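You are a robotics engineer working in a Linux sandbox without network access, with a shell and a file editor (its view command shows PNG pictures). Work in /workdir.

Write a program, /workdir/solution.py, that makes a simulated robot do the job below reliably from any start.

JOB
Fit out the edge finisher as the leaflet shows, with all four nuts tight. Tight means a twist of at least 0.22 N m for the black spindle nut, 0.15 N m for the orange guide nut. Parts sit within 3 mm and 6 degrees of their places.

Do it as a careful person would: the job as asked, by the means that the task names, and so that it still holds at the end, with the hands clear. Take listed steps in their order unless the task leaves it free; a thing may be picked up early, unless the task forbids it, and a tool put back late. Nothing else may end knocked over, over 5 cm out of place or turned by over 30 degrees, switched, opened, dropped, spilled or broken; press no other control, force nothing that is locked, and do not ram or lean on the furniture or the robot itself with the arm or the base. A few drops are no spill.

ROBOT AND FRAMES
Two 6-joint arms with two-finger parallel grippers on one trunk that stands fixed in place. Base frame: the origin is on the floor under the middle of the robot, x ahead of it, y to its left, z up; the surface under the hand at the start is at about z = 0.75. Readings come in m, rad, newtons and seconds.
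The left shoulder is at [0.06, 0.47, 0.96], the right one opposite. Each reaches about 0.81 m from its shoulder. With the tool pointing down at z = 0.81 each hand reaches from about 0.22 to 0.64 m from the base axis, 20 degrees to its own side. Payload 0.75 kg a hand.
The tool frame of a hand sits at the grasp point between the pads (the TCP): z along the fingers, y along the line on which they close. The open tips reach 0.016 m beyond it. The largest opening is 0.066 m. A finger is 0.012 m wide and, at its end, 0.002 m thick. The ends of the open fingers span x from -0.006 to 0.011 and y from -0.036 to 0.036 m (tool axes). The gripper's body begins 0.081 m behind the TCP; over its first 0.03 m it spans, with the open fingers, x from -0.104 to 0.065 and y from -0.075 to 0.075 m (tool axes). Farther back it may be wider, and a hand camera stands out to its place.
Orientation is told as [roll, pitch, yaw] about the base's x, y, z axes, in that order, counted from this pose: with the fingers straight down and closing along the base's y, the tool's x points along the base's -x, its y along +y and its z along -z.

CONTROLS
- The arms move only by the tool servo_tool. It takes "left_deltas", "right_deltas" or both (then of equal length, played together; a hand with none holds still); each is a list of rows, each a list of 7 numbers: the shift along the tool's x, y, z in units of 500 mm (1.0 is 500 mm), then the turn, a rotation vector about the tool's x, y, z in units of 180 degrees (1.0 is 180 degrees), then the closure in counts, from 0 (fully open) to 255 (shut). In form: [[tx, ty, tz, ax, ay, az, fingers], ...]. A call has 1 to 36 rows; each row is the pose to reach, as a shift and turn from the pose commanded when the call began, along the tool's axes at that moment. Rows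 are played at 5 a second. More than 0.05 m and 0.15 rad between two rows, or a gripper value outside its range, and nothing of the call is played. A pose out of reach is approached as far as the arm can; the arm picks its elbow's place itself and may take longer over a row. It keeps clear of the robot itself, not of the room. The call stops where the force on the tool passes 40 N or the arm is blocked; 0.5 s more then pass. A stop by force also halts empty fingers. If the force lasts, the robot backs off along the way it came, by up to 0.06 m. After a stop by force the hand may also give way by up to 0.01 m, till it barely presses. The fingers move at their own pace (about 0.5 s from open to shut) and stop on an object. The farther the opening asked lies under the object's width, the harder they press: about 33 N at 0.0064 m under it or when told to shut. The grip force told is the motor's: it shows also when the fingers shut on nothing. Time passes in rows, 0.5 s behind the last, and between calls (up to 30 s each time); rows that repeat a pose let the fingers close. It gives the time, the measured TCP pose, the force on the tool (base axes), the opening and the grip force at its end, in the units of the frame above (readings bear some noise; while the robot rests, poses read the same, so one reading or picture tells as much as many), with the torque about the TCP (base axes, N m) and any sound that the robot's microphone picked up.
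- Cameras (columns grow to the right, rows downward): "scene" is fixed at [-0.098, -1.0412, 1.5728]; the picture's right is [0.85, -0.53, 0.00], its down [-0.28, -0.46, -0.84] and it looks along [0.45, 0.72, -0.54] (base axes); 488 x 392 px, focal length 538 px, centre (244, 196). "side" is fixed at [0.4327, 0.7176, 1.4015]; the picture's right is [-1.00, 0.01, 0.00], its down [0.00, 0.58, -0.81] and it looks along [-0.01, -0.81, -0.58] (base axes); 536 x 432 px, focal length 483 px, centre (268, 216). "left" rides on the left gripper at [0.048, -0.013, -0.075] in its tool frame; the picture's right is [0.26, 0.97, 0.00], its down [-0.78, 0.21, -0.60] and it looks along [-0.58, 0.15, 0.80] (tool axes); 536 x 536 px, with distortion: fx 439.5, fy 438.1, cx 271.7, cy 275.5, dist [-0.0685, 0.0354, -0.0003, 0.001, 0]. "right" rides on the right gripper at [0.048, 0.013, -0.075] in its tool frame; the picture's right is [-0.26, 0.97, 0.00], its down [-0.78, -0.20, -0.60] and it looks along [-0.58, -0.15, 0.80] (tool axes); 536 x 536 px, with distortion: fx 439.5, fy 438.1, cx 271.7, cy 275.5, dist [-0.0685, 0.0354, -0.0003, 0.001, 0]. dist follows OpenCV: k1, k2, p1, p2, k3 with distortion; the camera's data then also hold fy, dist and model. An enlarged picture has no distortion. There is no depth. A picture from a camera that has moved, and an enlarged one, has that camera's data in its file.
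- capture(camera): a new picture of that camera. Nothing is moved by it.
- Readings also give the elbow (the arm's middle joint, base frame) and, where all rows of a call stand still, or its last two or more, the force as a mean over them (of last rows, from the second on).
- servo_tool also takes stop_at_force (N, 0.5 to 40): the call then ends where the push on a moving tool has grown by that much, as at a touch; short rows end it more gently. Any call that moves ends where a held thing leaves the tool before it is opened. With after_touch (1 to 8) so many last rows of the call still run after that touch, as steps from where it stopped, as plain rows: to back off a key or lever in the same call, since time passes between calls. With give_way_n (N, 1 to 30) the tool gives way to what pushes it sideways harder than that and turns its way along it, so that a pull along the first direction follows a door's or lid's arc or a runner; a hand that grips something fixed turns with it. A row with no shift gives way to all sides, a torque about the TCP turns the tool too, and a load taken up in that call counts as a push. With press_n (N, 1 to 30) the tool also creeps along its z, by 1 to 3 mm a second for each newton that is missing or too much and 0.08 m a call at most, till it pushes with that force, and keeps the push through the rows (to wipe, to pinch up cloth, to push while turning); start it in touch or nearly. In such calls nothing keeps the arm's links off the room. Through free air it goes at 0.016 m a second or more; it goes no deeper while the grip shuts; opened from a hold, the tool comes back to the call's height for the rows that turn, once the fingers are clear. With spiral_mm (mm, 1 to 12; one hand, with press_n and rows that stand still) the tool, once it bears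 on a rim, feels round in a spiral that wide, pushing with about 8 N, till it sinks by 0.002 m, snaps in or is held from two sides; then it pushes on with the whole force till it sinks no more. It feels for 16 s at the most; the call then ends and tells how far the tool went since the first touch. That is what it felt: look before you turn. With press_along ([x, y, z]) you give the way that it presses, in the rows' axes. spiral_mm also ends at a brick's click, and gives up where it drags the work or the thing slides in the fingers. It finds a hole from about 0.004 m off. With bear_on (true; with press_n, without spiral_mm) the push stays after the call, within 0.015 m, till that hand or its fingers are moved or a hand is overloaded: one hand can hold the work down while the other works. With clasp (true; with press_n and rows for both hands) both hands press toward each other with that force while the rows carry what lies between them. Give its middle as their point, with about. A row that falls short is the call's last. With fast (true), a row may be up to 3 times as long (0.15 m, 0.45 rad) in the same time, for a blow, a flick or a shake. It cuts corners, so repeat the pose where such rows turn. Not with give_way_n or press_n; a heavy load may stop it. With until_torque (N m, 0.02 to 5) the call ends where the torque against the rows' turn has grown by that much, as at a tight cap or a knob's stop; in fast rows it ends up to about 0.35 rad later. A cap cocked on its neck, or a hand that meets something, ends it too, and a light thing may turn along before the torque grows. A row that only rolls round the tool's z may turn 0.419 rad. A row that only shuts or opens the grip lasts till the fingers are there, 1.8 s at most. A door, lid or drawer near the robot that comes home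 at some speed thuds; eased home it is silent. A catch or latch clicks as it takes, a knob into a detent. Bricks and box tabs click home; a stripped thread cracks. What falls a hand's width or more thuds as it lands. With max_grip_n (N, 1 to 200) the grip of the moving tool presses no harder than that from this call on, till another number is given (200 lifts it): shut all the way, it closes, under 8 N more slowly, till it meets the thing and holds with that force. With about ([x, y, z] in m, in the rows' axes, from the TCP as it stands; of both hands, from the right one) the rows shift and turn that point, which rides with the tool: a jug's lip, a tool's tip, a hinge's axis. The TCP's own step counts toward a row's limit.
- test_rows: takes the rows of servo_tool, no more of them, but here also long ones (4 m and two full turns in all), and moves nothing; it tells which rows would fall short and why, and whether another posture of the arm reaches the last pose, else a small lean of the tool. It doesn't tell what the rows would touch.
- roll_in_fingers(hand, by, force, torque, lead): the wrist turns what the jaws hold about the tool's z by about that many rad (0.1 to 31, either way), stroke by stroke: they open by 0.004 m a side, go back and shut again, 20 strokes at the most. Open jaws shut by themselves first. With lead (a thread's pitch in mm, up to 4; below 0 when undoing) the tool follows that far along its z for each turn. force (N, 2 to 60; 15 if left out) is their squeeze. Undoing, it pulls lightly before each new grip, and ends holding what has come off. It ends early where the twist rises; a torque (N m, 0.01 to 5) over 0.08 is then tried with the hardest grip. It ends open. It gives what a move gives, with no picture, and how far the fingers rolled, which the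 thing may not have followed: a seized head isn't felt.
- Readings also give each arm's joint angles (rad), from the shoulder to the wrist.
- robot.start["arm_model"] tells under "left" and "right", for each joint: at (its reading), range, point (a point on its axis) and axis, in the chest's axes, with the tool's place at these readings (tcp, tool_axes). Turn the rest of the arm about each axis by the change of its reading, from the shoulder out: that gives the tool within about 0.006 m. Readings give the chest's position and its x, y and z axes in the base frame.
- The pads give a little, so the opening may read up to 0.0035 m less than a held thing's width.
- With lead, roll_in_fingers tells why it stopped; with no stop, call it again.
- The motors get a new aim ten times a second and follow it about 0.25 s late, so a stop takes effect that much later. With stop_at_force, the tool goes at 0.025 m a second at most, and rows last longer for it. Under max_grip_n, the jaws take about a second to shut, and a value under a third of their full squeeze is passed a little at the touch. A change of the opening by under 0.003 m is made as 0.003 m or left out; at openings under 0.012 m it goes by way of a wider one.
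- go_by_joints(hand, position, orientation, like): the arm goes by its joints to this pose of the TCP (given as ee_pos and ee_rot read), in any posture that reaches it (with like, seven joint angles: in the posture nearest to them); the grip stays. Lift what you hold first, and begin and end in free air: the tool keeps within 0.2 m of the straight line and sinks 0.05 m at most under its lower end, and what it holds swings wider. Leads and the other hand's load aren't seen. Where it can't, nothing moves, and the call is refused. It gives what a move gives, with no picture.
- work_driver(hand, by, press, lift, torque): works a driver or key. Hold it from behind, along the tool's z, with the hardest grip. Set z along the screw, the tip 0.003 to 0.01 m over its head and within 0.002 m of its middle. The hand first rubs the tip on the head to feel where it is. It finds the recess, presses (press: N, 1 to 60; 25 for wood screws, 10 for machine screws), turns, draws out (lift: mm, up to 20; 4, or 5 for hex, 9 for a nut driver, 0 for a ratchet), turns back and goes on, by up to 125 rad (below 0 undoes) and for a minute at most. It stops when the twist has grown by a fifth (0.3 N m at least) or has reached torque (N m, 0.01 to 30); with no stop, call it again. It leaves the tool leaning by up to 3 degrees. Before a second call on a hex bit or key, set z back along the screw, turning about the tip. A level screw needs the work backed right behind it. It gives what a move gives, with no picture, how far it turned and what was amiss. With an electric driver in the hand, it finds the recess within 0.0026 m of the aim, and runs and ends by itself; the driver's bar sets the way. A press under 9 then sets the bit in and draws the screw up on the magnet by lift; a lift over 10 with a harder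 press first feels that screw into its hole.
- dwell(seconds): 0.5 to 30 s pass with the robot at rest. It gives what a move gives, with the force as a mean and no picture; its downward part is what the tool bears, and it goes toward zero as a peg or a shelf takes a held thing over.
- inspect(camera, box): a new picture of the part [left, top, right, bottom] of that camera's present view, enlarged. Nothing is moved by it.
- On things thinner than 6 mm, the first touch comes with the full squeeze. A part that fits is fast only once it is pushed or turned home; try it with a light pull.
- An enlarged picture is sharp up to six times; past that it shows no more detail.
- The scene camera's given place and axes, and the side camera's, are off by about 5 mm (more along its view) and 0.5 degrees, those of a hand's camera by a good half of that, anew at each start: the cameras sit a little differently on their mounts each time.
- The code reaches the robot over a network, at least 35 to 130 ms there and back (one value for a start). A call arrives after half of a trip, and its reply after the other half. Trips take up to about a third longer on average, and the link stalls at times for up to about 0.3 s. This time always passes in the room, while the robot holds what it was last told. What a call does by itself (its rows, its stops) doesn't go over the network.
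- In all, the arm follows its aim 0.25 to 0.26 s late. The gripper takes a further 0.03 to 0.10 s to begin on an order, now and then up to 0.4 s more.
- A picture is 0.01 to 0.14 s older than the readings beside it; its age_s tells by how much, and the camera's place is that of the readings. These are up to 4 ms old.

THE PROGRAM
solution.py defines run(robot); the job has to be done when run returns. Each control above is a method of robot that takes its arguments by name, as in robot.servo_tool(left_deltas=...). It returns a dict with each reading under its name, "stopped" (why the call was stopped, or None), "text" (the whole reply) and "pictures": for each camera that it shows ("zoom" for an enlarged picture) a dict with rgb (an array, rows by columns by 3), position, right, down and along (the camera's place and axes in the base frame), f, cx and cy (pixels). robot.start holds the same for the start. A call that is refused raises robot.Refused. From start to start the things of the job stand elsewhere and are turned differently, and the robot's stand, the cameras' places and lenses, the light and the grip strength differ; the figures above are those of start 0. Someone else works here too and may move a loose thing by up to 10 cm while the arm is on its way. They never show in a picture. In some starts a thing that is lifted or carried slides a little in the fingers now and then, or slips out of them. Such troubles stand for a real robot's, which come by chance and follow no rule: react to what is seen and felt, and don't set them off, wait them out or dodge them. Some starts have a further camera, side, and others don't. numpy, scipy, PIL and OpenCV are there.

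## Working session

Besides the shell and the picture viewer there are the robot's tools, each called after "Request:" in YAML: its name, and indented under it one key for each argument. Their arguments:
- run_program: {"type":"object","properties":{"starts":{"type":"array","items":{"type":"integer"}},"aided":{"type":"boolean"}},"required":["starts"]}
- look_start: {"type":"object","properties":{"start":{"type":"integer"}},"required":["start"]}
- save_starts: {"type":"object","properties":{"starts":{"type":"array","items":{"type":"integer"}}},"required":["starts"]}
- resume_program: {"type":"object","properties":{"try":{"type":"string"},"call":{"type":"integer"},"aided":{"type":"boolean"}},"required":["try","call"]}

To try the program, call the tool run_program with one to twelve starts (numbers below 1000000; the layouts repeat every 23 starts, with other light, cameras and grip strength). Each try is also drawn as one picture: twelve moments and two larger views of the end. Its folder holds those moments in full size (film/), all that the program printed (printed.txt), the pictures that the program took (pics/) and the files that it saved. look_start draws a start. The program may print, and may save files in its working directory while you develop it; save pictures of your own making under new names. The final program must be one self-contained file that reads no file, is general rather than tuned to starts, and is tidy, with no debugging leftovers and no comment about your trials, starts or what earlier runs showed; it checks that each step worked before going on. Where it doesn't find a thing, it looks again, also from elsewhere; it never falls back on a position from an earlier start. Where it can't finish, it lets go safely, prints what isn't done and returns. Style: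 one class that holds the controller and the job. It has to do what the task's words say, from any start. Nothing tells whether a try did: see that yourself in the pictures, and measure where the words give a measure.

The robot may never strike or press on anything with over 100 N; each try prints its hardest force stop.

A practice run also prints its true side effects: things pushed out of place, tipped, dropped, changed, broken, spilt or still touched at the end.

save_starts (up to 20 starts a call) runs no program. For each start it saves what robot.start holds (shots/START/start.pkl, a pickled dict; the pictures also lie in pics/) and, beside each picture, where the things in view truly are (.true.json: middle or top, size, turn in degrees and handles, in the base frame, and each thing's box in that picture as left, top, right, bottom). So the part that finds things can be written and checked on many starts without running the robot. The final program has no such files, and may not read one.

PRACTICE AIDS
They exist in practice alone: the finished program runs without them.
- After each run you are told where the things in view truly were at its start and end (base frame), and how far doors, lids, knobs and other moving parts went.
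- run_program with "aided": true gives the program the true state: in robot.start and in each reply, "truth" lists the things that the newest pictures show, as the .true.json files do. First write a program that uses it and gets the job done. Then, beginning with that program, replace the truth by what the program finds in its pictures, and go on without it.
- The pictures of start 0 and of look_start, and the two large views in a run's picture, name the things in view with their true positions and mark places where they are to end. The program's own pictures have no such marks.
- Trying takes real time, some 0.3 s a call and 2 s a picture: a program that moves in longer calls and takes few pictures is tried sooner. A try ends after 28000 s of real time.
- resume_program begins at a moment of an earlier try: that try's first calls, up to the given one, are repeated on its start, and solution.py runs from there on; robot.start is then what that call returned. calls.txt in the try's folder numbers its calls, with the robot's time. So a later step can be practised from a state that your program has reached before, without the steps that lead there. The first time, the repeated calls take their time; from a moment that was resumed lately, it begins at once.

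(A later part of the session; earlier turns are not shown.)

```bash
cd /workdir; cat src/40_room.py src/45_plan.py
```

```text
    # ---------------------------------------------------------------------------- room for the hands

    def footprint(self, place, size):
        """The map's cells under a round thing of this radius, or under a box of these half sizes."""
        cells = lattice([np.linalg.norm(size) + 1] * 2, 1.0) + np.rint(place[:2, 3])
        offsets = (cells - place[:2, 3]) @ place[:2, :2]
        inside = (np.abs(offsets) <= size).all(1) if np.ndim(size) else np.linalg.norm(offsets, axis=1) <= size
        return self.cells(cells[inside])

    @staticmethod
    def cells(points):
        index = np.clip(np.rint(points[..., :2]) + MAP, 0, np.multiply(MAP, 2)).astype(int)
        return index[..., 0], index[..., 1]

    def relief(self, without=None, parts=None):
        """A map, with cells of 1 mm, of how high things stand in the machine's frame."""
        things = [(pose(), BODY, 0), (pose(None, (*SWITCH[:2], 0)), SWITCH[2:4], SWITCH[4])]
        things += [(pose(None, (x, y, 0)), (size, size) if site == "square socket" else size, top)
                   for site, (x, y, size, top) in SITES.items() if site != "studs"]
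        for part in self.fitted + self.loose if parts is None else parts:
            if part is not without:
                radius, height = PARTS[part.kind][:2]
                size = {"wax": (radius, radius), "guide": (GUIDE_HALF_LENGTH, radius)}.get(part.kind, radius)
                things.append((part.place, size, part.place[2, 3] + height))
        heights = self.clutter.copy()
        for place, size, top in things:
            cells = self.footprint(place, size)
            heights[cells] = np.maximum(heights[cells], top)
        return heights

    def hand_points(self, hand, width):
        """Points on the fingers, the rail, the camera, the housing across from it and the wrist, in the tip frame."""
        points = []
        for side in (1, -1):
            for rise in (0, 3, 7, 12, 17, 22, 27, 32, 37, 42, 47, 52, 58, 64, 72, 80):
                corners = self.finger_corners(width, side, min(rise, 66)) - UP * max(rise - 66, 0)
                points += [corners, (corners + np.roll(corners, 1, 0)) / 2]
        points += [lattice((26, 78, 0), 13) + (-2, 0, -89), lattice((39, 78, 0), 13) + (-6, 0, -125),
                   lattice((10, 10, 10), 10) + (46, -13 * self.arm[hand].side, -96),
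                   lattice((26, 26, 0), 13) + (-88, 0, -110), lattice((0, 26, 13), 13) + (-120, 0, -140),
                   lattice((45, 45, 0), 15) + (-4, 0, -165), lattice((45, 45, 0), 15) + (-4, 0, -215)]
        return np.vstack(points)

    def clearance(self, relief, tips, points):
        """For each pose of the fingers, how far to the side these points stay from all that is as high as they."""
        relative = (inverse(self.machine) @ tips).astype("f4")
        spots = points.astype("f4") @ relative[:, :3, :3].transpose(0, 2, 1) + relative[:, None, :3, 3]
        caution = -0.04 * points[:, 2]
        rows, columns = self.cells(spots)
        top, left = max(rows.min() - 25, 0), max(columns.min() - 25, 0)
        patch = relief[top:rows.max() + 25, left:columns.max() + 25]
        levels = np.unique(patch)
        room = [cv2.distanceTransform((patch < level).astype("u1"), cv2.DIST_L2, 5) for level in [*levels, np.inf]]
        above = np.searchsorted(levels, spots[..., 2] - caution)
        return np.minimum(np.array(room)[above, rows - top, columns - left] - caution, 20).min(1)

    def strain(self, hand, tips):
        """How awkward poses of the fingers are for the arm: infinite where it cannot take them."""
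        distance = np.linalg.norm(self.stretch(self.arm[hand], tips), axis=-1)
        roll, bend = np.abs(self.roll(hand, tips)), self.bend(hand, tips)
        possible = (distance < REACH - 2) & (distance > 180) & (roll < 2.5) & (bend > 0.33) & (self.room_to_trunk(tips) > 1)
        cost = (np.maximum(distance - 570, 0) / 16) ** 2 + (roll / 1.7) ** 2 + (np.maximum(0.6 - bend, 0) / 0.15) ** 2
        return np.where(possible, cost, np.inf)

    def bend(self, hand, tips):
        """How far the hand is bent down from the forearm. A straight wrist would whirl round at the least turn."""
        wrist = self.stretch(self.arm[hand], tips)
        level, distance = np.linalg.norm(wrist[..., :2], axis=-1), np.linalg.norm(wrist, axis=-1)
        forearm = np.arctan2(wrist[..., 2], level) - np.arccos(np.minimum(distance / (REACH + 6), 1))
        return forearm - np.arctan2(tips[..., 2, 2], (tips[..., :2, 2] * wrist[..., :2]).sum(-1) / level)

    def roll(self, hand, tips):
        """How far the hand is turned away from the way the arm points."""
        wrist = self.stretch(self.arm[hand], tips)
        return wrap(np.arctan2(-tips[..., 0, 1], tips[..., 1, 1]) - np.arctan2(wrist[..., 1], wrist[..., 0]))

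    def travel(self, hand, goal, exactly=True):
        """Go up, across and down to a pose, as high as the things on the way ask for; unless exactly, stay that high."""
        arm = self.arm[hand]
        for other in HANDS:
            if other != hand and not self.arm[other].parked:
                self.park(other)
        start = self.tip_pose(hand)
        if np.linalg.norm((goal - start)[:2, 3]) < 10 and np.linalg.norm(difference(start, goal)[3:]) < 0.08:
            return self.move(hand, [goal], 15)
        swing = (self.roll(hand, goal) + heading(self.stretch(arm, goal))
                 - self.roll(hand, start) - heading(self.stretch(arm, start)))
        unswung = pose(turn(-UP * swing) @ goal[:3, :3], goal[:3, 3])
        step = difference(start, unswung)
        count = int(max(np.linalg.norm((goal - start)[:2, 3]) / 30, (abs(swing) + np.linalg.norm(step[3:])) / 0.11)) + 2
        path = [between(start, unswung, share) for share in np.linspace(0, 1, count)]
        path = [pose(turn(UP * swing * k / (count - 1)) @ tip[:3, :3], tip[:3, 3]) for k, tip in enumerate(path)]

        points = self.hand_points(hand, OPEN)
        if arm.held:
            rims = [arc(centre, radius, 0, 0, 2 * np.pi, 8)[0] for centre, radius, *_ in self.cylinders(arm.held.kind, pose())]
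            points = np.vstack([points, apply(arm.held.pose, np.vstack(rims))])
        floor = np.maximum(cv2.dilate(self.relief(), np.ones((37, 37), "u1")), 0) + 14
        heights = []
        for tip in path:
            for _ in range(3):
                spots = apply(inverse(self.machine) @ self.within_reach(arm, tip), points)
                tip = shifted(tip, UP * max((floor[self.cells(spots)] - spots[:, 2]).max(), 0))
            heights.append(tip[2, 3])
        apart = np.abs(np.subtract.outer(*[np.arange(count)] * 2))
        heights = (np.array(heights) - 20 * np.maximum(apart - 1, 0)).max(1)
        path = [shifted(tip, UP * (height - tip[2, 3])) for tip, height in zip(path, heights)]

        legs = [(path[:1], 20)] if heights[0] > start[2, 3] + 5 else []
        legs += [(path[1:], 40)] + ([([goal], 15)] if exactly and heights[-1] > goal[2, 3] + 1 else [])
        for tips, pace in legs:
            self.move(hand, tips, pace)

    def move(self, hand, tips, pace):
        """A move through free air."""
        stopped = self.follow(hand, tips, pace)
        if stopped:
            raise Setback(f"the {hand} arm was stopped: {stopped}")

    def park(self, hand):
        arm = self.arm[hand]
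        home = pose(attitude(0, 0), arm.shoulder + (220, 0, 60))
        if self.tip_pose(hand)[2, 3] > LOOKOUT_HEIGHT - 60 or self.machine is None:
            self.follow(hand, [home])
        else:
            arm.parked = True
            self.travel(hand, home)
        arm.parked = True

    # -------------------------------------------------------------------------------------- planning

    @staticmethod
    def grasp(kind, lean, height, ahead=0.0, cant=0.0):
        """The fingers' pose on a part, in its frame. With cant, one finger ends higher than the other."""
        height += 3.4 * abs(np.sin(lean)) - PARTS[kind].radius * abs(cant)
        ahead += min(PARTS[kind].height - height, 12) / 2 * np.tan(lean)
        return pose(turn((cant, 0, 0)) @ attitude(0, lean), (ahead, 0, height))

    def rate(self, hand, width, tips, relief, lift=0.0):
        """The costs of these poses of the fingers at this opening, and the room that they have."""
        cost = (self.strain(hand, tips) + self.strain(hand, pose(None, UP * lift) @ tips)) / 2
        room, possible = np.zeros(cost.shape), np.isfinite(cost)
        if possible.any():
            room[possible] = self.clearance(relief, tips[possible], self.hand_points(hand, width))
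        return np.where(room > 1.5, cost + (np.maximum(10 - room, 0) / 3) ** 2, np.inf), room

    def berths(self, kind, place, relief, lift=50.0, gaps=(0,), grasps=None):
        """For each hand and grasp, the best way for it to face a part at this place or a small gap above."""
        count, radius = {"wax": 4, "guide": 2}.get(kind, 36), PARTS[kind].radius
        places = np.array([place @ pose(turn(UP * 2 * np.pi * k / count), UP * gap) for gap in gaps for k in range(count)])
        grasps = grasps or [(self.grasp(kind, lean, height), (lean / 0.2) ** 2 / 2 + rank)
                            for lean in LEANS for rank, height in enumerate(GRIPS[kind])]
        tips = self.machine @ places @ np.array([grasp for grasp, _ in grasps])[:, None]
        result = []
        for hand in HANDS:
            costs, rooms = self.rate(hand, 2 * (radius + SLACK), tips, relief, lift)
            for (grasp, effort), cost, room in zip(grasps, costs + np.repeat(gaps, count) / 3, rooms):
                k = cost.argmin()
                result.append(SimpleNamespace(hand=hand, grasp=grasp, place=places[k], cost=cost[k] + effort,
                                              width=2 * (radius + np.clip(SLACK + 0.6 * (room[k] - 4), SLACK, 9))))
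        return result

    def free_spots(self, kind, relief):
        """Some places on the bare table, near the robot, where a part can stand."""
        taken = (relief > -PLATE_HEIGHT).astype("u1")
        if kind == "guide":
            taken = cv2.dilate(taken, np.ones((1, 2 * int(GUIDE_HALF_LENGTH) - 50), "u1"))
        spots = lattice((90, 400, 0), 10) + (330, 0, TABLE)
        places = apply(inverse(self.machine), spots)
        room = cv2.distanceTransform(1 - taken, cv2.DIST_L2, 5)[self.cells(places)] - PARTS[kind].radius
        score = np.where(room > 16, np.minimum(room, 35) - np.abs(spots[:, 1]) / 10 - spots[:, 0] / 20, -np.inf)
        for _ in range(6):
            best = score.argmax()
            if np.isfinite(score[best]):
                yield pose(turn(UP * np.pi / 2), places[best])
            score[np.linalg.norm(spots - spots[best], axis=1) < 55] = -np.inf

    def plan(self, step):
        """The cheapest move of a part toward its site: straight there, or to where another grasp can take it on."""
        def cheapest(part, sources, goals, further=0.0):
            source, goal = min(zip(sources, goals), key=lambda pair: pair[0].cost + pair[1].cost)
            return SimpleNamespace(part=part, source=source, goal=goal, final=not further, cost=source.cost + goal.cost + further)

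        x, y, _, top = SITES[step.site]
        low = top - 4 if step.kind in PITCH else step.seat
        relief = self.relief()
        goals = self.berths(step.kind, pose(turn(UP * np.pi / 2), (x, y, low)), relief, top + 12 - low, (0, 5, 10))
        sources = [(part, self.berths(part.kind, part.place, self.relief(part))) for part in self.loose if part.kind == step.kind]
        if not sources:
            raise Setback(f"no {step.kind} is to be seen")
        plans = [cheapest(*source, goals) for source in sources]
        if min(plan.cost for plan in plans) > EASY:
            for spot in self.free_spots(step.kind, relief):
                stops = self.berths(step.kind, spot, relief)
                plans += [cheapest(*source, stops, cheapest(None, stops, goals).cost + EASY) for source in sources]
        best = min(plans, key=lambda plan: plan.cost)
        if np.isinf(best.cost):
            raise Setback(f"there is no room to take the {step.kind} to its place")
        return best

    def hardship(self, part, place):
        """What it will cost to take a part from this place when the last turn of its kind has come."""
        last = max(index for index, step in enumerate(STEPS) if step.kind == part.kind)
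        parts = [SimpleNamespace(kind=kind, place=pose(turn(UP * np.pi / 2), (*SITES[site][:2], seat))) for kind, site, seat in STEPS[:last]]
        parts += [other for other in self.loose if other.kind in [step.kind for step in STEPS[last + 1:]]]
        return min(way.cost for way in self.berths(part.kind, place, self.relief(part, parts)))

    def pinches(self, part):
        """Ways to take a part that is hard to get at: also by its very top, off its middle and askew."""
        kind = part.kind
        grasps = [(self.grasp(kind, lean, height, ahead, cant), (lean / 0.25) ** 2 / 2 + rank + ahead / 4 + 10 * abs(cant))
                  for lean in np.arange(0, 0.66, 0.04) for rank, height in enumerate(GRIPS[kind])
                  for ahead, cant in [(0, 0)] + [(a, c) for a in (0, 5, 9) for c in (-0.2, -0.1, 0, 0.1, 0.2) if height > 30]]
        return self.berths(kind, part.place, self.relief(part), grasps=grasps)

    def drags(self, part):
        """Ways to pull a part along the table, with a corner of the shut fingers in its hole, to where it is easy to take."""
        def trail(place, shift):
            front = apply(place, hole) + shift
            return pose(turn(UP * heading(front - apply(place, -hole))), front) @ pose(None, -hole)

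        def gap(place):
            return min(free[self.cells(centre)] - radius for centre, radius, *_ in self.cylinders(part.kind, place))

        hole, relief = np.array([GUIDE_HOLE * (part.kind == "guide"), 0, 0]), self.relief(part)
        free = cv2.distanceTransform((relief == -PLATE_HEIGHT).astype("u1"), cv2.DIST_L2, 5)
        grasps = np.array([pose(attitude(yaw, lean), hole + UP * (PARTS[part.kind].height - 3)) @ pose(None, -CORNER)
                           for yaw in np.arange(0, 6.2, 0.13) for lean in np.arange(0.35, 0.8, 0.04)])
        ways = []
        for place in (part.place, part.place @ pose(turn(UP * np.pi)))[:1 + hole.any()]:
            for hand in HANDS:
                costs = self.rate(hand, 0, self.machine @ place @ grasps, relief, 30)[0]
                best = grasps[costs.argsort()[:min(np.isfinite(costs).sum(), 30)]]
                for angle in np.arange(0, 6.2, np.pi / 12) if len(best) else ():
                    costs = np.zeros(len(best))
                    for length in range(0, 201, 20):
                        shift = length * along(angle)
                        costs = np.maximum(costs, self.rate(hand, 0, self.machine @ shifted(place, shift) @ best, relief)[0])
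                        if np.isinf(costs.min()) or gap(trail(place, shift)) < min(gap(place) + length / 8, 8) - 1:
                            break
                        if length >= 40 and (left := self.hardship(part, trail(place, shift))) < np.inf:
                            ways.append(SimpleNamespace(hand=hand, grasp=best[costs.argmin()], place=place, width=0, shift=shift,
                                                        cost=costs.min() + length / 80 + left))
        return ways

    def plan_rescue(self, part):
        """A part to move now, and the way, if this one would be hard to take later on: itself, or else a neighbour."""
        hardship = self.hardship(part, part.place)
        if hardship < EASY + 2:
            return None
        way = min(self.pinches(part) + (self.drags(part) if PARTS[part.kind].mouth else []), key=lambda way: way.cost)
        if way.cost < hardship - 1:
            return part, way
        for other in sorted(self.loose, key=lambda other: np.linalg.norm((other.place - part.place)[:2, 3])):
            if np.isinf(hardship) and other is not part and np.linalg.norm((other.place - part.place)[:2, 3]) < 130:
                way = min(self.pinches(other), key=lambda way: way.cost)
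                if way.cost < np.inf:
                    return other, way
        return None

    def plan_strokes(self, nut, seat):
        """The hand, its grasp and the falling run of yaws that turn a nut farthest in one stroke."""
        relief, options = self.relief(nut), []
        seated = pose(None, (*nut.place[:2, 3], seat))
        for hand, arm in self.arm.items():
            yaws = heading(apply(inverse(self.machine), arm.shoulder) * -1 + seated[:3, 3]) + np.arange(2.4, -2.45, -0.1)
            for lean in (0.0, 0.1, 0.2, 0.3, 0.4, 0.5):
                grasp = self.grasp(nut.kind, lean, GRIPS[nut.kind][0])
                tips = np.array([self.machine @ seated @ pose(turn(UP * yaw)) @ grasp for yaw in yaws])
                cost, room = self.rate(hand, 2 * (PARTS[nut.kind].radius + SLACK), tips, relief, nut.place[2, 3] - seat)
                good = np.r_[False, (cost < 7) & (room > 4), False]
                for first, last in np.flatnonzero(np.diff(good)).reshape(-1, 2):
                    options.append(SimpleNamespace(hand=hand, grasp=grasp, yaws=yaws[first:last],
                                                   worth=(last - first - 1) * (1 - 1.2 * lean) / (1 + cost[first:last].mean() / 8)))
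        if not options:
            raise Setback(f"there is no room to turn the {nut.kind}")
        return max(options, key=lambda option: option.worth)
```

```bash
cd /workdir; cat src/50_hands.py src/60_job.py
```

```text
    # -------------------------------------------------------------------------------------- handling

    def measure(self, hand, kind, guess, spread, reach, depth=0.0):
        """Fit a part, at about this pose in the world, in a close picture. Tells its pose and how well it fits."""
        shape = PARTS[kind]
        guess = self.arm[hand].tip @ inverse(self.tip_pose(hand)) @ guess
        if kind == "guide":
            view = self.look(hand)
        else:
            view = self.look_closely(hand, apply(guess, UP * 0.7 * shape.height), 1.2 * shape.radius + 0.3 * shape.height + reach)
        fit = self.fit_part(view, kind, guess, spread, reach, depth)
        return view.camera @ fit.pose, fit.share

    def lookout(self, hand, part, grasp):
        """Go to where the hand's camera has a part's top in view, if possible straight above this grasp."""
        arm, picture = self.arm[hand], self.robot.start["pictures"][hand]
        width = OPEN * (1 - arm.closure / 255)
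        view = SimpleNamespace(picture=picture, rgb=picture["rgb"], hand=hand)
        view.blocked = self.finger_mask(view, width)
        near = self.machine @ part.place @ grasp
        top = apply(self.machine @ part.place, UP * PARTS[part.kind].height)
        ahead = heading(top - arm.shoulder)
        above = [shifted(near, UP * (top[2] + rise - near[2, 3])) for rise in (15, 30, 50, 80)]
        aside = [self.viewpoint(hand, top, ahead + swing, lean, top[2] + rise)
                 for rise in (50, 100, 160) for lean in (0, 0.25, 0.5) for swing in np.arange(-2.1, 2.2, 0.35)]
        best, relief = (-np.inf, None), self.relief()
        for tips, detour in ((above, 0), (aside, 0.15)):
            tips = np.array([self.within_reach(arm, tip) for tip in tips])
            for tip in tips[(self.clearance(relief, tips, self.hand_points(hand, width)) > 4) & (self.bend(hand, tips) > 0.33)]:
                camera = tip @ inverse(arm.tip)
                shows = self.showing(view, part, camera) * (2.5 if part.kind == "guide" else 1)
                score = min(shows, 0.7) - np.linalg.norm(camera[:3, 3] - top) / 1500 - detour
                best = max(best, (score, tip), key=lambda pair: pair[0])
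            if best[0] > 0.45:
                break
        if best[1] is None:
            raise Setback(f"the {part.kind} cannot be looked at")
        self.travel(hand, best[1])
        self.call("dwell", seconds=0.5)

    def locate(self, hand, part, grasp):
        """Look closely at a loose part and correct its place. Tells by how much."""
        self.lookout(hand, part, grasp)
        found, share = self.measure(hand, part.kind, self.machine @ part.place, self.doubt(part.kind, 4), 7)
        if share < 0.4:
            raise Setback(f"the {part.kind} is no longer where it was")
        before, part.place = part.place, levelled(inverse(self.machine) @ found, part.place[2, 3])
        return np.linalg.norm((part.place - before)[:2, 3])

    def lower_round(self, hand, part, grasp):
        """Bring the open fingers down round a part."""
        tip = self.machine @ part.place @ grasp
        above = shifted(tip, UP * max(PARTS[part.kind].height - grasp[2, 3] + 8, 13))
        self.travel(hand, above)
        self.settle(hand, above, level=1.2, height=3, angle=0.015)
        self.move(hand, [shifted(tip, UP * 2)], 5)
        error = self.settle(hand, tip, level=0.8, height=1.2, angle=0.05)
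        if np.abs(error).max() > 3.5:
            raise Setback(f"the fingers do not get down round the {part.kind}")

    def rise(self, hand, by):
        self.move(hand, [shifted(self.tip_pose(hand), UP * by)], 8)

    def grips(self, hand, kind):
        return (-9 if kind in SQUEEZE else -5) < self.opening(hand) - 2 * PARTS[kind].radius < 2.5

    def pick_up(self, hand, part, grasp):
        arm = self.arm[hand]
        self.lower_round(hand, part, grasp)
        self.set_opening(hand, 0, max_grip_n=SQUEEZE.get(part.kind, FULL_GRIP))
        if not self.grips(hand, part.kind):
            self.set_opening(hand, 2 * (PARTS[part.kind].radius + SLACK))
            raise Setback(f"the fingers missed the {part.kind}")
        arm.held = SimpleNamespace(kind=part.kind, pose=inverse(self.tip_pose(hand)) @ self.machine @ part.place)
        self.loose = [other for other in self.loose if other is not part]
        self.rise(hand, 25)
        self.check_hold(hand)

    def check_hold(self, hand):
        """Make sure that the hand still has its part, and see how that sits in the fingers."""
        held = self.arm[hand].held
        if not self.grips(hand, held.kind):
            raise Setback(f"the {held.kind} slipped out of the fingers")
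        for reach, tilt in ((3, 0.02), (8, 0.1)):
            found, share = self.measure(hand, held.kind, self.tip_pose(hand) @ held.pose,
                                        [reach, reach, reach, 0.02, tilt, self.doubt(held.kind, 1)[5]], reach, reach - 1)
            if share > 0.45:
                held.pose = inverse(self.tip_pose(hand)) @ found
                return
        raise Setback(f"it does not show how the {held.kind} sits in the fingers")

    def held_place(self, hand):
        return inverse(self.machine) @ self.tip_pose(hand) @ self.arm[hand].held.pose

    def let_go(self, hand, width):
        """Open the fingers. Tells the part as it stands then."""
        arm = self.arm[hand]
        part = SimpleNamespace(kind=arm.held.kind, place=self.held_place(hand))
        self.set_opening(hand, width)
        arm.held = None
        return part

    def set_down(self, way):
        """Put the held part on the table."""
        hand, held = way.hand, self.arm[way.hand].held
        goal = self.machine @ way.place
        self.travel(hand, shifted(goal, UP * 20) @ inverse(held.pose))
        self.check_hold(hand)
        self.settle(hand, shifted(goal, UP * 8) @ inverse(held.pose), held.pose[:3, 3], level=2, height=2)
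        self.sink(hand, goal[:3, 3] - UP, held.pose[:3, 3])
        part = self.let_go(hand, way.width)
        part.place = levelled(part.place, way.place[2, 3])
        self.loose.append(part)
        self.rise(hand, PARTS[part.kind].height - way.grasp[2, 3] + 15)

    def sight_machine(self, hand):
        """The machine's pose as it shows from where the hand is now."""
        view = self.look(hand)
        fit = self.fit_edges(view, self.machine_edges, inverse(view.camera) @ self.machine, [0.5] * 3 + [0.001] * 3, 9)
        return view.camera @ fit.pose if fit.share > 0.5 and fit.support > 30 else self.machine

    def insert(self, way, step):
        """Lower the held part onto its post or into its socket, and let it go there."""
        hand, held = way.hand, self.arm[way.hand].held
        top = SITES[step.site][3]
        self.travel(hand, self.machine @ levelled(way.place, top + 13) @ inverse(held.pose))
        for miss in ((0, 0), (0, 0), (1.5, 0), (-1.5, 0), (0, 1.5), (0, -1.5)):
            self.settle(hand, self.machine @ levelled(way.place, top + 8) @ inverse(held.pose), held.pose[:3, 3], level=1, height=2)
            self.check_hold(hand)
            mouth = self.sight_machine(hand) @ levelled(way.place, top) @ pose(None, (*miss, 0))
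            self.settle(hand, shifted(mouth, UP * 3) @ inverse(held.pose), held.pose[:3, 3], level=0.45, height=1.2)
            depth, enough = (4.5, 1.8) if step.kind in PITCH else (7, 4)
            if depth - self.sink(hand, mouth[:3, 3] - UP * depth, held.pose[:3, 3], 10, depth + 0.3) > enough:
                break
            self.rise(hand, 8)
        else:
            raise Setback(f"the {step.kind} does not go on the {step.site}")
        if step.kind in PITCH:
            self.start_thread(hand)
        else:
            self.slide_down(hand, shifted(mouth, UP * (way.place[2, 3] + 1 - top))[:3, 3])
        height = self.let_go(hand, way.width).place[2, 3]
        self.fitted.append(SimpleNamespace(kind=step.kind, way=way, place=levelled(way.place, height if step.kind in PITCH else step.seat)))
        self.rise(hand, PARTS[step.kind].height - way.grasp[2, 3] + 12)

    def slide_down(self, hand, goal):
        """Lower the held part along the post or the socket that guides it; where it catches, ease off and sway it."""
        point = self.arm[hand].held.pose[:3, 3]
        way = goal - apply(self.tip_pose(hand), point)
        tip = shifted(self.tip_pose(hand), way)
        if way[2] < -12:
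            self.follow(hand, [shifted(tip, 5 * UP)], pace=6, free=False)
        for sway in (2.5, 3.5, 4.5, 0):
            left = self.sink(hand, goal, point)
            if left < 2.5 or not sway:
                break
            self.follow(hand, [shifted(tip, sway * np.sin(0.8 * k) * along(0.2 * k) + UP * max(left + 4 - 0.3 * k, 0))
                               for k in range(33)], free=False)

    def gauge(self, hand, part):
        """How far above its place a part on the machine stands, or None if it does not show there."""
        found, share = self.measure(hand, part.kind, self.machine @ part.place, [1, 1, 3, 0.005, 0.005, self.doubt(part.kind, 1)[5]], 3, 4)
        offset = (inverse(self.machine) @ found - part.place)[:3, 3]
        return offset[2] if share > 0.42 and np.linalg.norm(offset[:2]) < 3 else None

    # ------------------------------------------------------------------------------------------ nuts

    def round_nut(self, place, grasp, yaws, lead=0.0):
        """The poses of the fingers as they go round a nut's axis, sinking by lead for each turn."""
        return np.array([self.machine @ pose(turn(UP * yaw), place[:3, 3] + UP * lead * (yaw - yaws[0]) / (2 * np.pi)) @ grasp
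                         for yaw in yaws])

    def start_thread(self, hand):
        """Give the held nut its first turn, with a light push."""
        held, place = self.arm[hand].held, self.held_place(hand)
        tips = self.round_nut(shifted(place, -2 * UP), inverse(held.pose), heading(place[:, 0]) - np.arange(0.1, 2.4, 0.1))
        count = np.r_[np.isfinite(self.rate(hand, 2 * (PARTS[held.kind].radius + SLACK), tips, self.relief())[0]), False].argmin()
        if count:
            self.follow(hand, tips[:count], free=False, until_torque=0.2)

    def nut_yaw(self, way):
        """How far the fingers have gone round the nut."""
        middle = way.yaws.mean()
        return middle + wrap(heading((inverse(self.machine) @ self.tip_pose(way.hand) @ inverse(way.grasp))[:, 0]) - middle)

    def regrip(self, way, nut, seat):
        """Open the fingers and take them back round the nut. Tells how far above its seat that still is."""
        hand = way.hand
        self.set_opening(hand, 2 * PARTS[nut.kind].radius + 12)
        back = self.round_nut(nut.place, way.grasp, np.r_[way.yaws[way.yaws > self.nut_yaw(way)][::-1], way.yaws[0]])
        self.move(hand, back, 40)
        self.settle(hand, back[-1], level=0.8, height=1.6, angle=0.03)
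        above = self.gauge(hand, nut)
        if above is None:
            raise Setback(f"the {nut.kind} does not show on its thread")
        height = nut.place[2, 3] + above
        nut.place[2, 3] = max(nut.place[2, 3] + 0.7 * above, seat)
        return height - seat

    def grip_nut(self, hand, nut, force):
        self.set_opening(hand, 0, max_grip_n=force)
        if not self.grips(hand, nut.kind):
            raise Setback(f"the fingers missed the {nut.kind}")

    def stroke(self, way, nut, yaws):
        """Turn the gripped nut through these yaws. Tells how far the fingers have crept off it sideways."""
        tips = self.round_nut(nut.place, way.grasp, yaws, PITCH[nut.kind])
        self.follow(way.hand, tips[1:], free=False)
        nut.place[2, 3] -= PITCH[nut.kind] * (yaws[0] - yaws[-1]) / (2 * np.pi)
        return abs(difference(tips[-1], self.tip_pose(way.hand))[0])

    def pull(self, way, nut, step):
        """Turn the gripped nut by steps until the fingers slip round it. Tells whether the twist has shown it tight."""
        yaw, tight = way.yaws[0], 0
        while yaw - step > way.yaws[-1] and tight < 3:
            crept = self.stroke(way, nut, [yaw, yaw - step])
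            twist = -np.dot(self.reading[way.hand + "_torque"], self.read_tool(way.hand)[:3, 2])
            tight += twist > TIGHT[nut.kind] + WRIST_FRICTION
            yaw, step = yaw - step, 0.12 if twist > 2.5 * WRIST_FRICTION else step
            if crept > 4.5:
                break
        return tight > 0

    def tighten(self, step):
        """Run the nut down with a light grip, then pull it with the full one, which slips before a thread can strip."""
        nut, pitch = self.fitted[-1], PITCH[step.kind]
        way = self.plan_strokes(nut, step.seat)
        first, last = way.yaws[[0, -1]]
        self.ask_opening(way.hand, 2 * PARTS[nut.kind].radius + 12)
        self.lower_round(way.hand, SimpleNamespace(kind=nut.kind, place=pose(turn(UP * first), nut.place[:3, 3])), way.grasp)
        tight = 0
        for _ in range(int(2 * np.pi * (nut.place[2, 3] - step.seat + 3) / pitch / (first - last)) + 12):
            gap = self.regrip(way, nut, step.seat)
            if gap > 1.5:
                self.grip_nut(way.hand, nut, 12)
                self.stroke(way, nut, way.yaws[way.yaws > first - 2 * np.pi * (gap - 1) / pitch])
            else:
                self.grip_nut(way.hand, nut, FULL_GRIP)
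                tight += self.pull(way, nut, 0.12 if tight else 0.25)
                nut.place[2, 3] = max(nut.place[2, 3], step.seat)
            if tight == 3:
                self.set_opening(way.hand, 2 * PARTS[nut.kind].radius + 12)
                return self.rise(way.hand, 30)
        raise Setback(f"the {step.kind} on the {step.site} does not get tight")

    # ------------------------------------------------------------------------------------------- job

    def fit(self, step):
        """Bring the next part to its place, by way of the table if one grasp will not do."""
        for _ in range(6):
            plan = self.plan(step)
            hand, grasp = plan.source.hand, plan.source.grasp
            plan.part.place = plan.source.place
            self.ask_opening(hand, plan.source.width)
            if self.locate(hand, plan.part, grasp) > 3:
                continue
            self.pick_up(hand, plan.part, grasp)
            if plan.final:
                return self.insert(plan.goal, step)
            self.set_down(plan.goal)
        raise Setback(f"the {step.kind} does not get to the {step.site}")

    def check_seat(self, step):
        """See that the part fitted last sits where it belongs."""
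        part = self.fitted[-1]
        self.lookout(part.way.hand, part, part.way.grasp)
        above = self.gauge(part.way.hand, part)
        if above is None or above > 2.8:
            raise Setback(f"the {step.kind} does not sit at its place on the {step.site}")

    def put_aside(self, hand):
        """Set the held part down on a free spot of the table."""
        held, relief = self.arm[hand].held, self.relief()
        ways = [way for spot in self.free_spots(held.kind, relief)
                for way in self.berths(held.kind, spot, relief, grasps=[(inverse(held.pose), 0)]) if way.hand == hand]
        if not any(np.isfinite(way.cost) for way in ways):
            raise Setback(f"there is no room to set the {held.kind} down")
        self.set_down(min(ways, key=lambda way: way.cost))

    def clear_hands(self):
        """Empty both hands and take them out of the way."""
        for hand, arm in self.arm.items():
            if arm.held and not self.grips(hand, arm.held.kind):
                arm.held = None
            if arm.held:
                self.put_aside(hand)
            elif self.reading[hand + "_grasp_force"] > 3:
                self.set_opening(hand, self.opening(hand) + 2 * SLACK)
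        for hand, arm in self.arm.items():
            if not arm.parked:
                self.park(hand)

    def recover(self, index):
        """After a setback, look anew where the parts are, also the one that was thought to be fitted."""
        self.clear_hands()
        doubtful = self.fitted[index:]
        del self.fitted[index:]
        if STEPS[index].kind in self.survey():
            self.fitted += doubtful

    def do_step(self, index):
        step = STEPS[index]
        for attempt in range(ATTEMPTS):
            try:
                if attempt:
                    self.recover(index)
                if len(self.fitted) == index:
                    self.fit(step)
                return self.tighten(step) if step.kind in PITCH else self.check_seat(step)
            except Setback as setback:
                print(f"Setback: {setback}.")
        raise Setback(f"the {step.kind} could not be fitted to the {step.site}")

    def get_ready(self):
        for hand in HANDS:
            self.park(hand)
        self.find_machine()
        for hand in HANDS:
            self.learn_arm(hand)
        self.survey()
```

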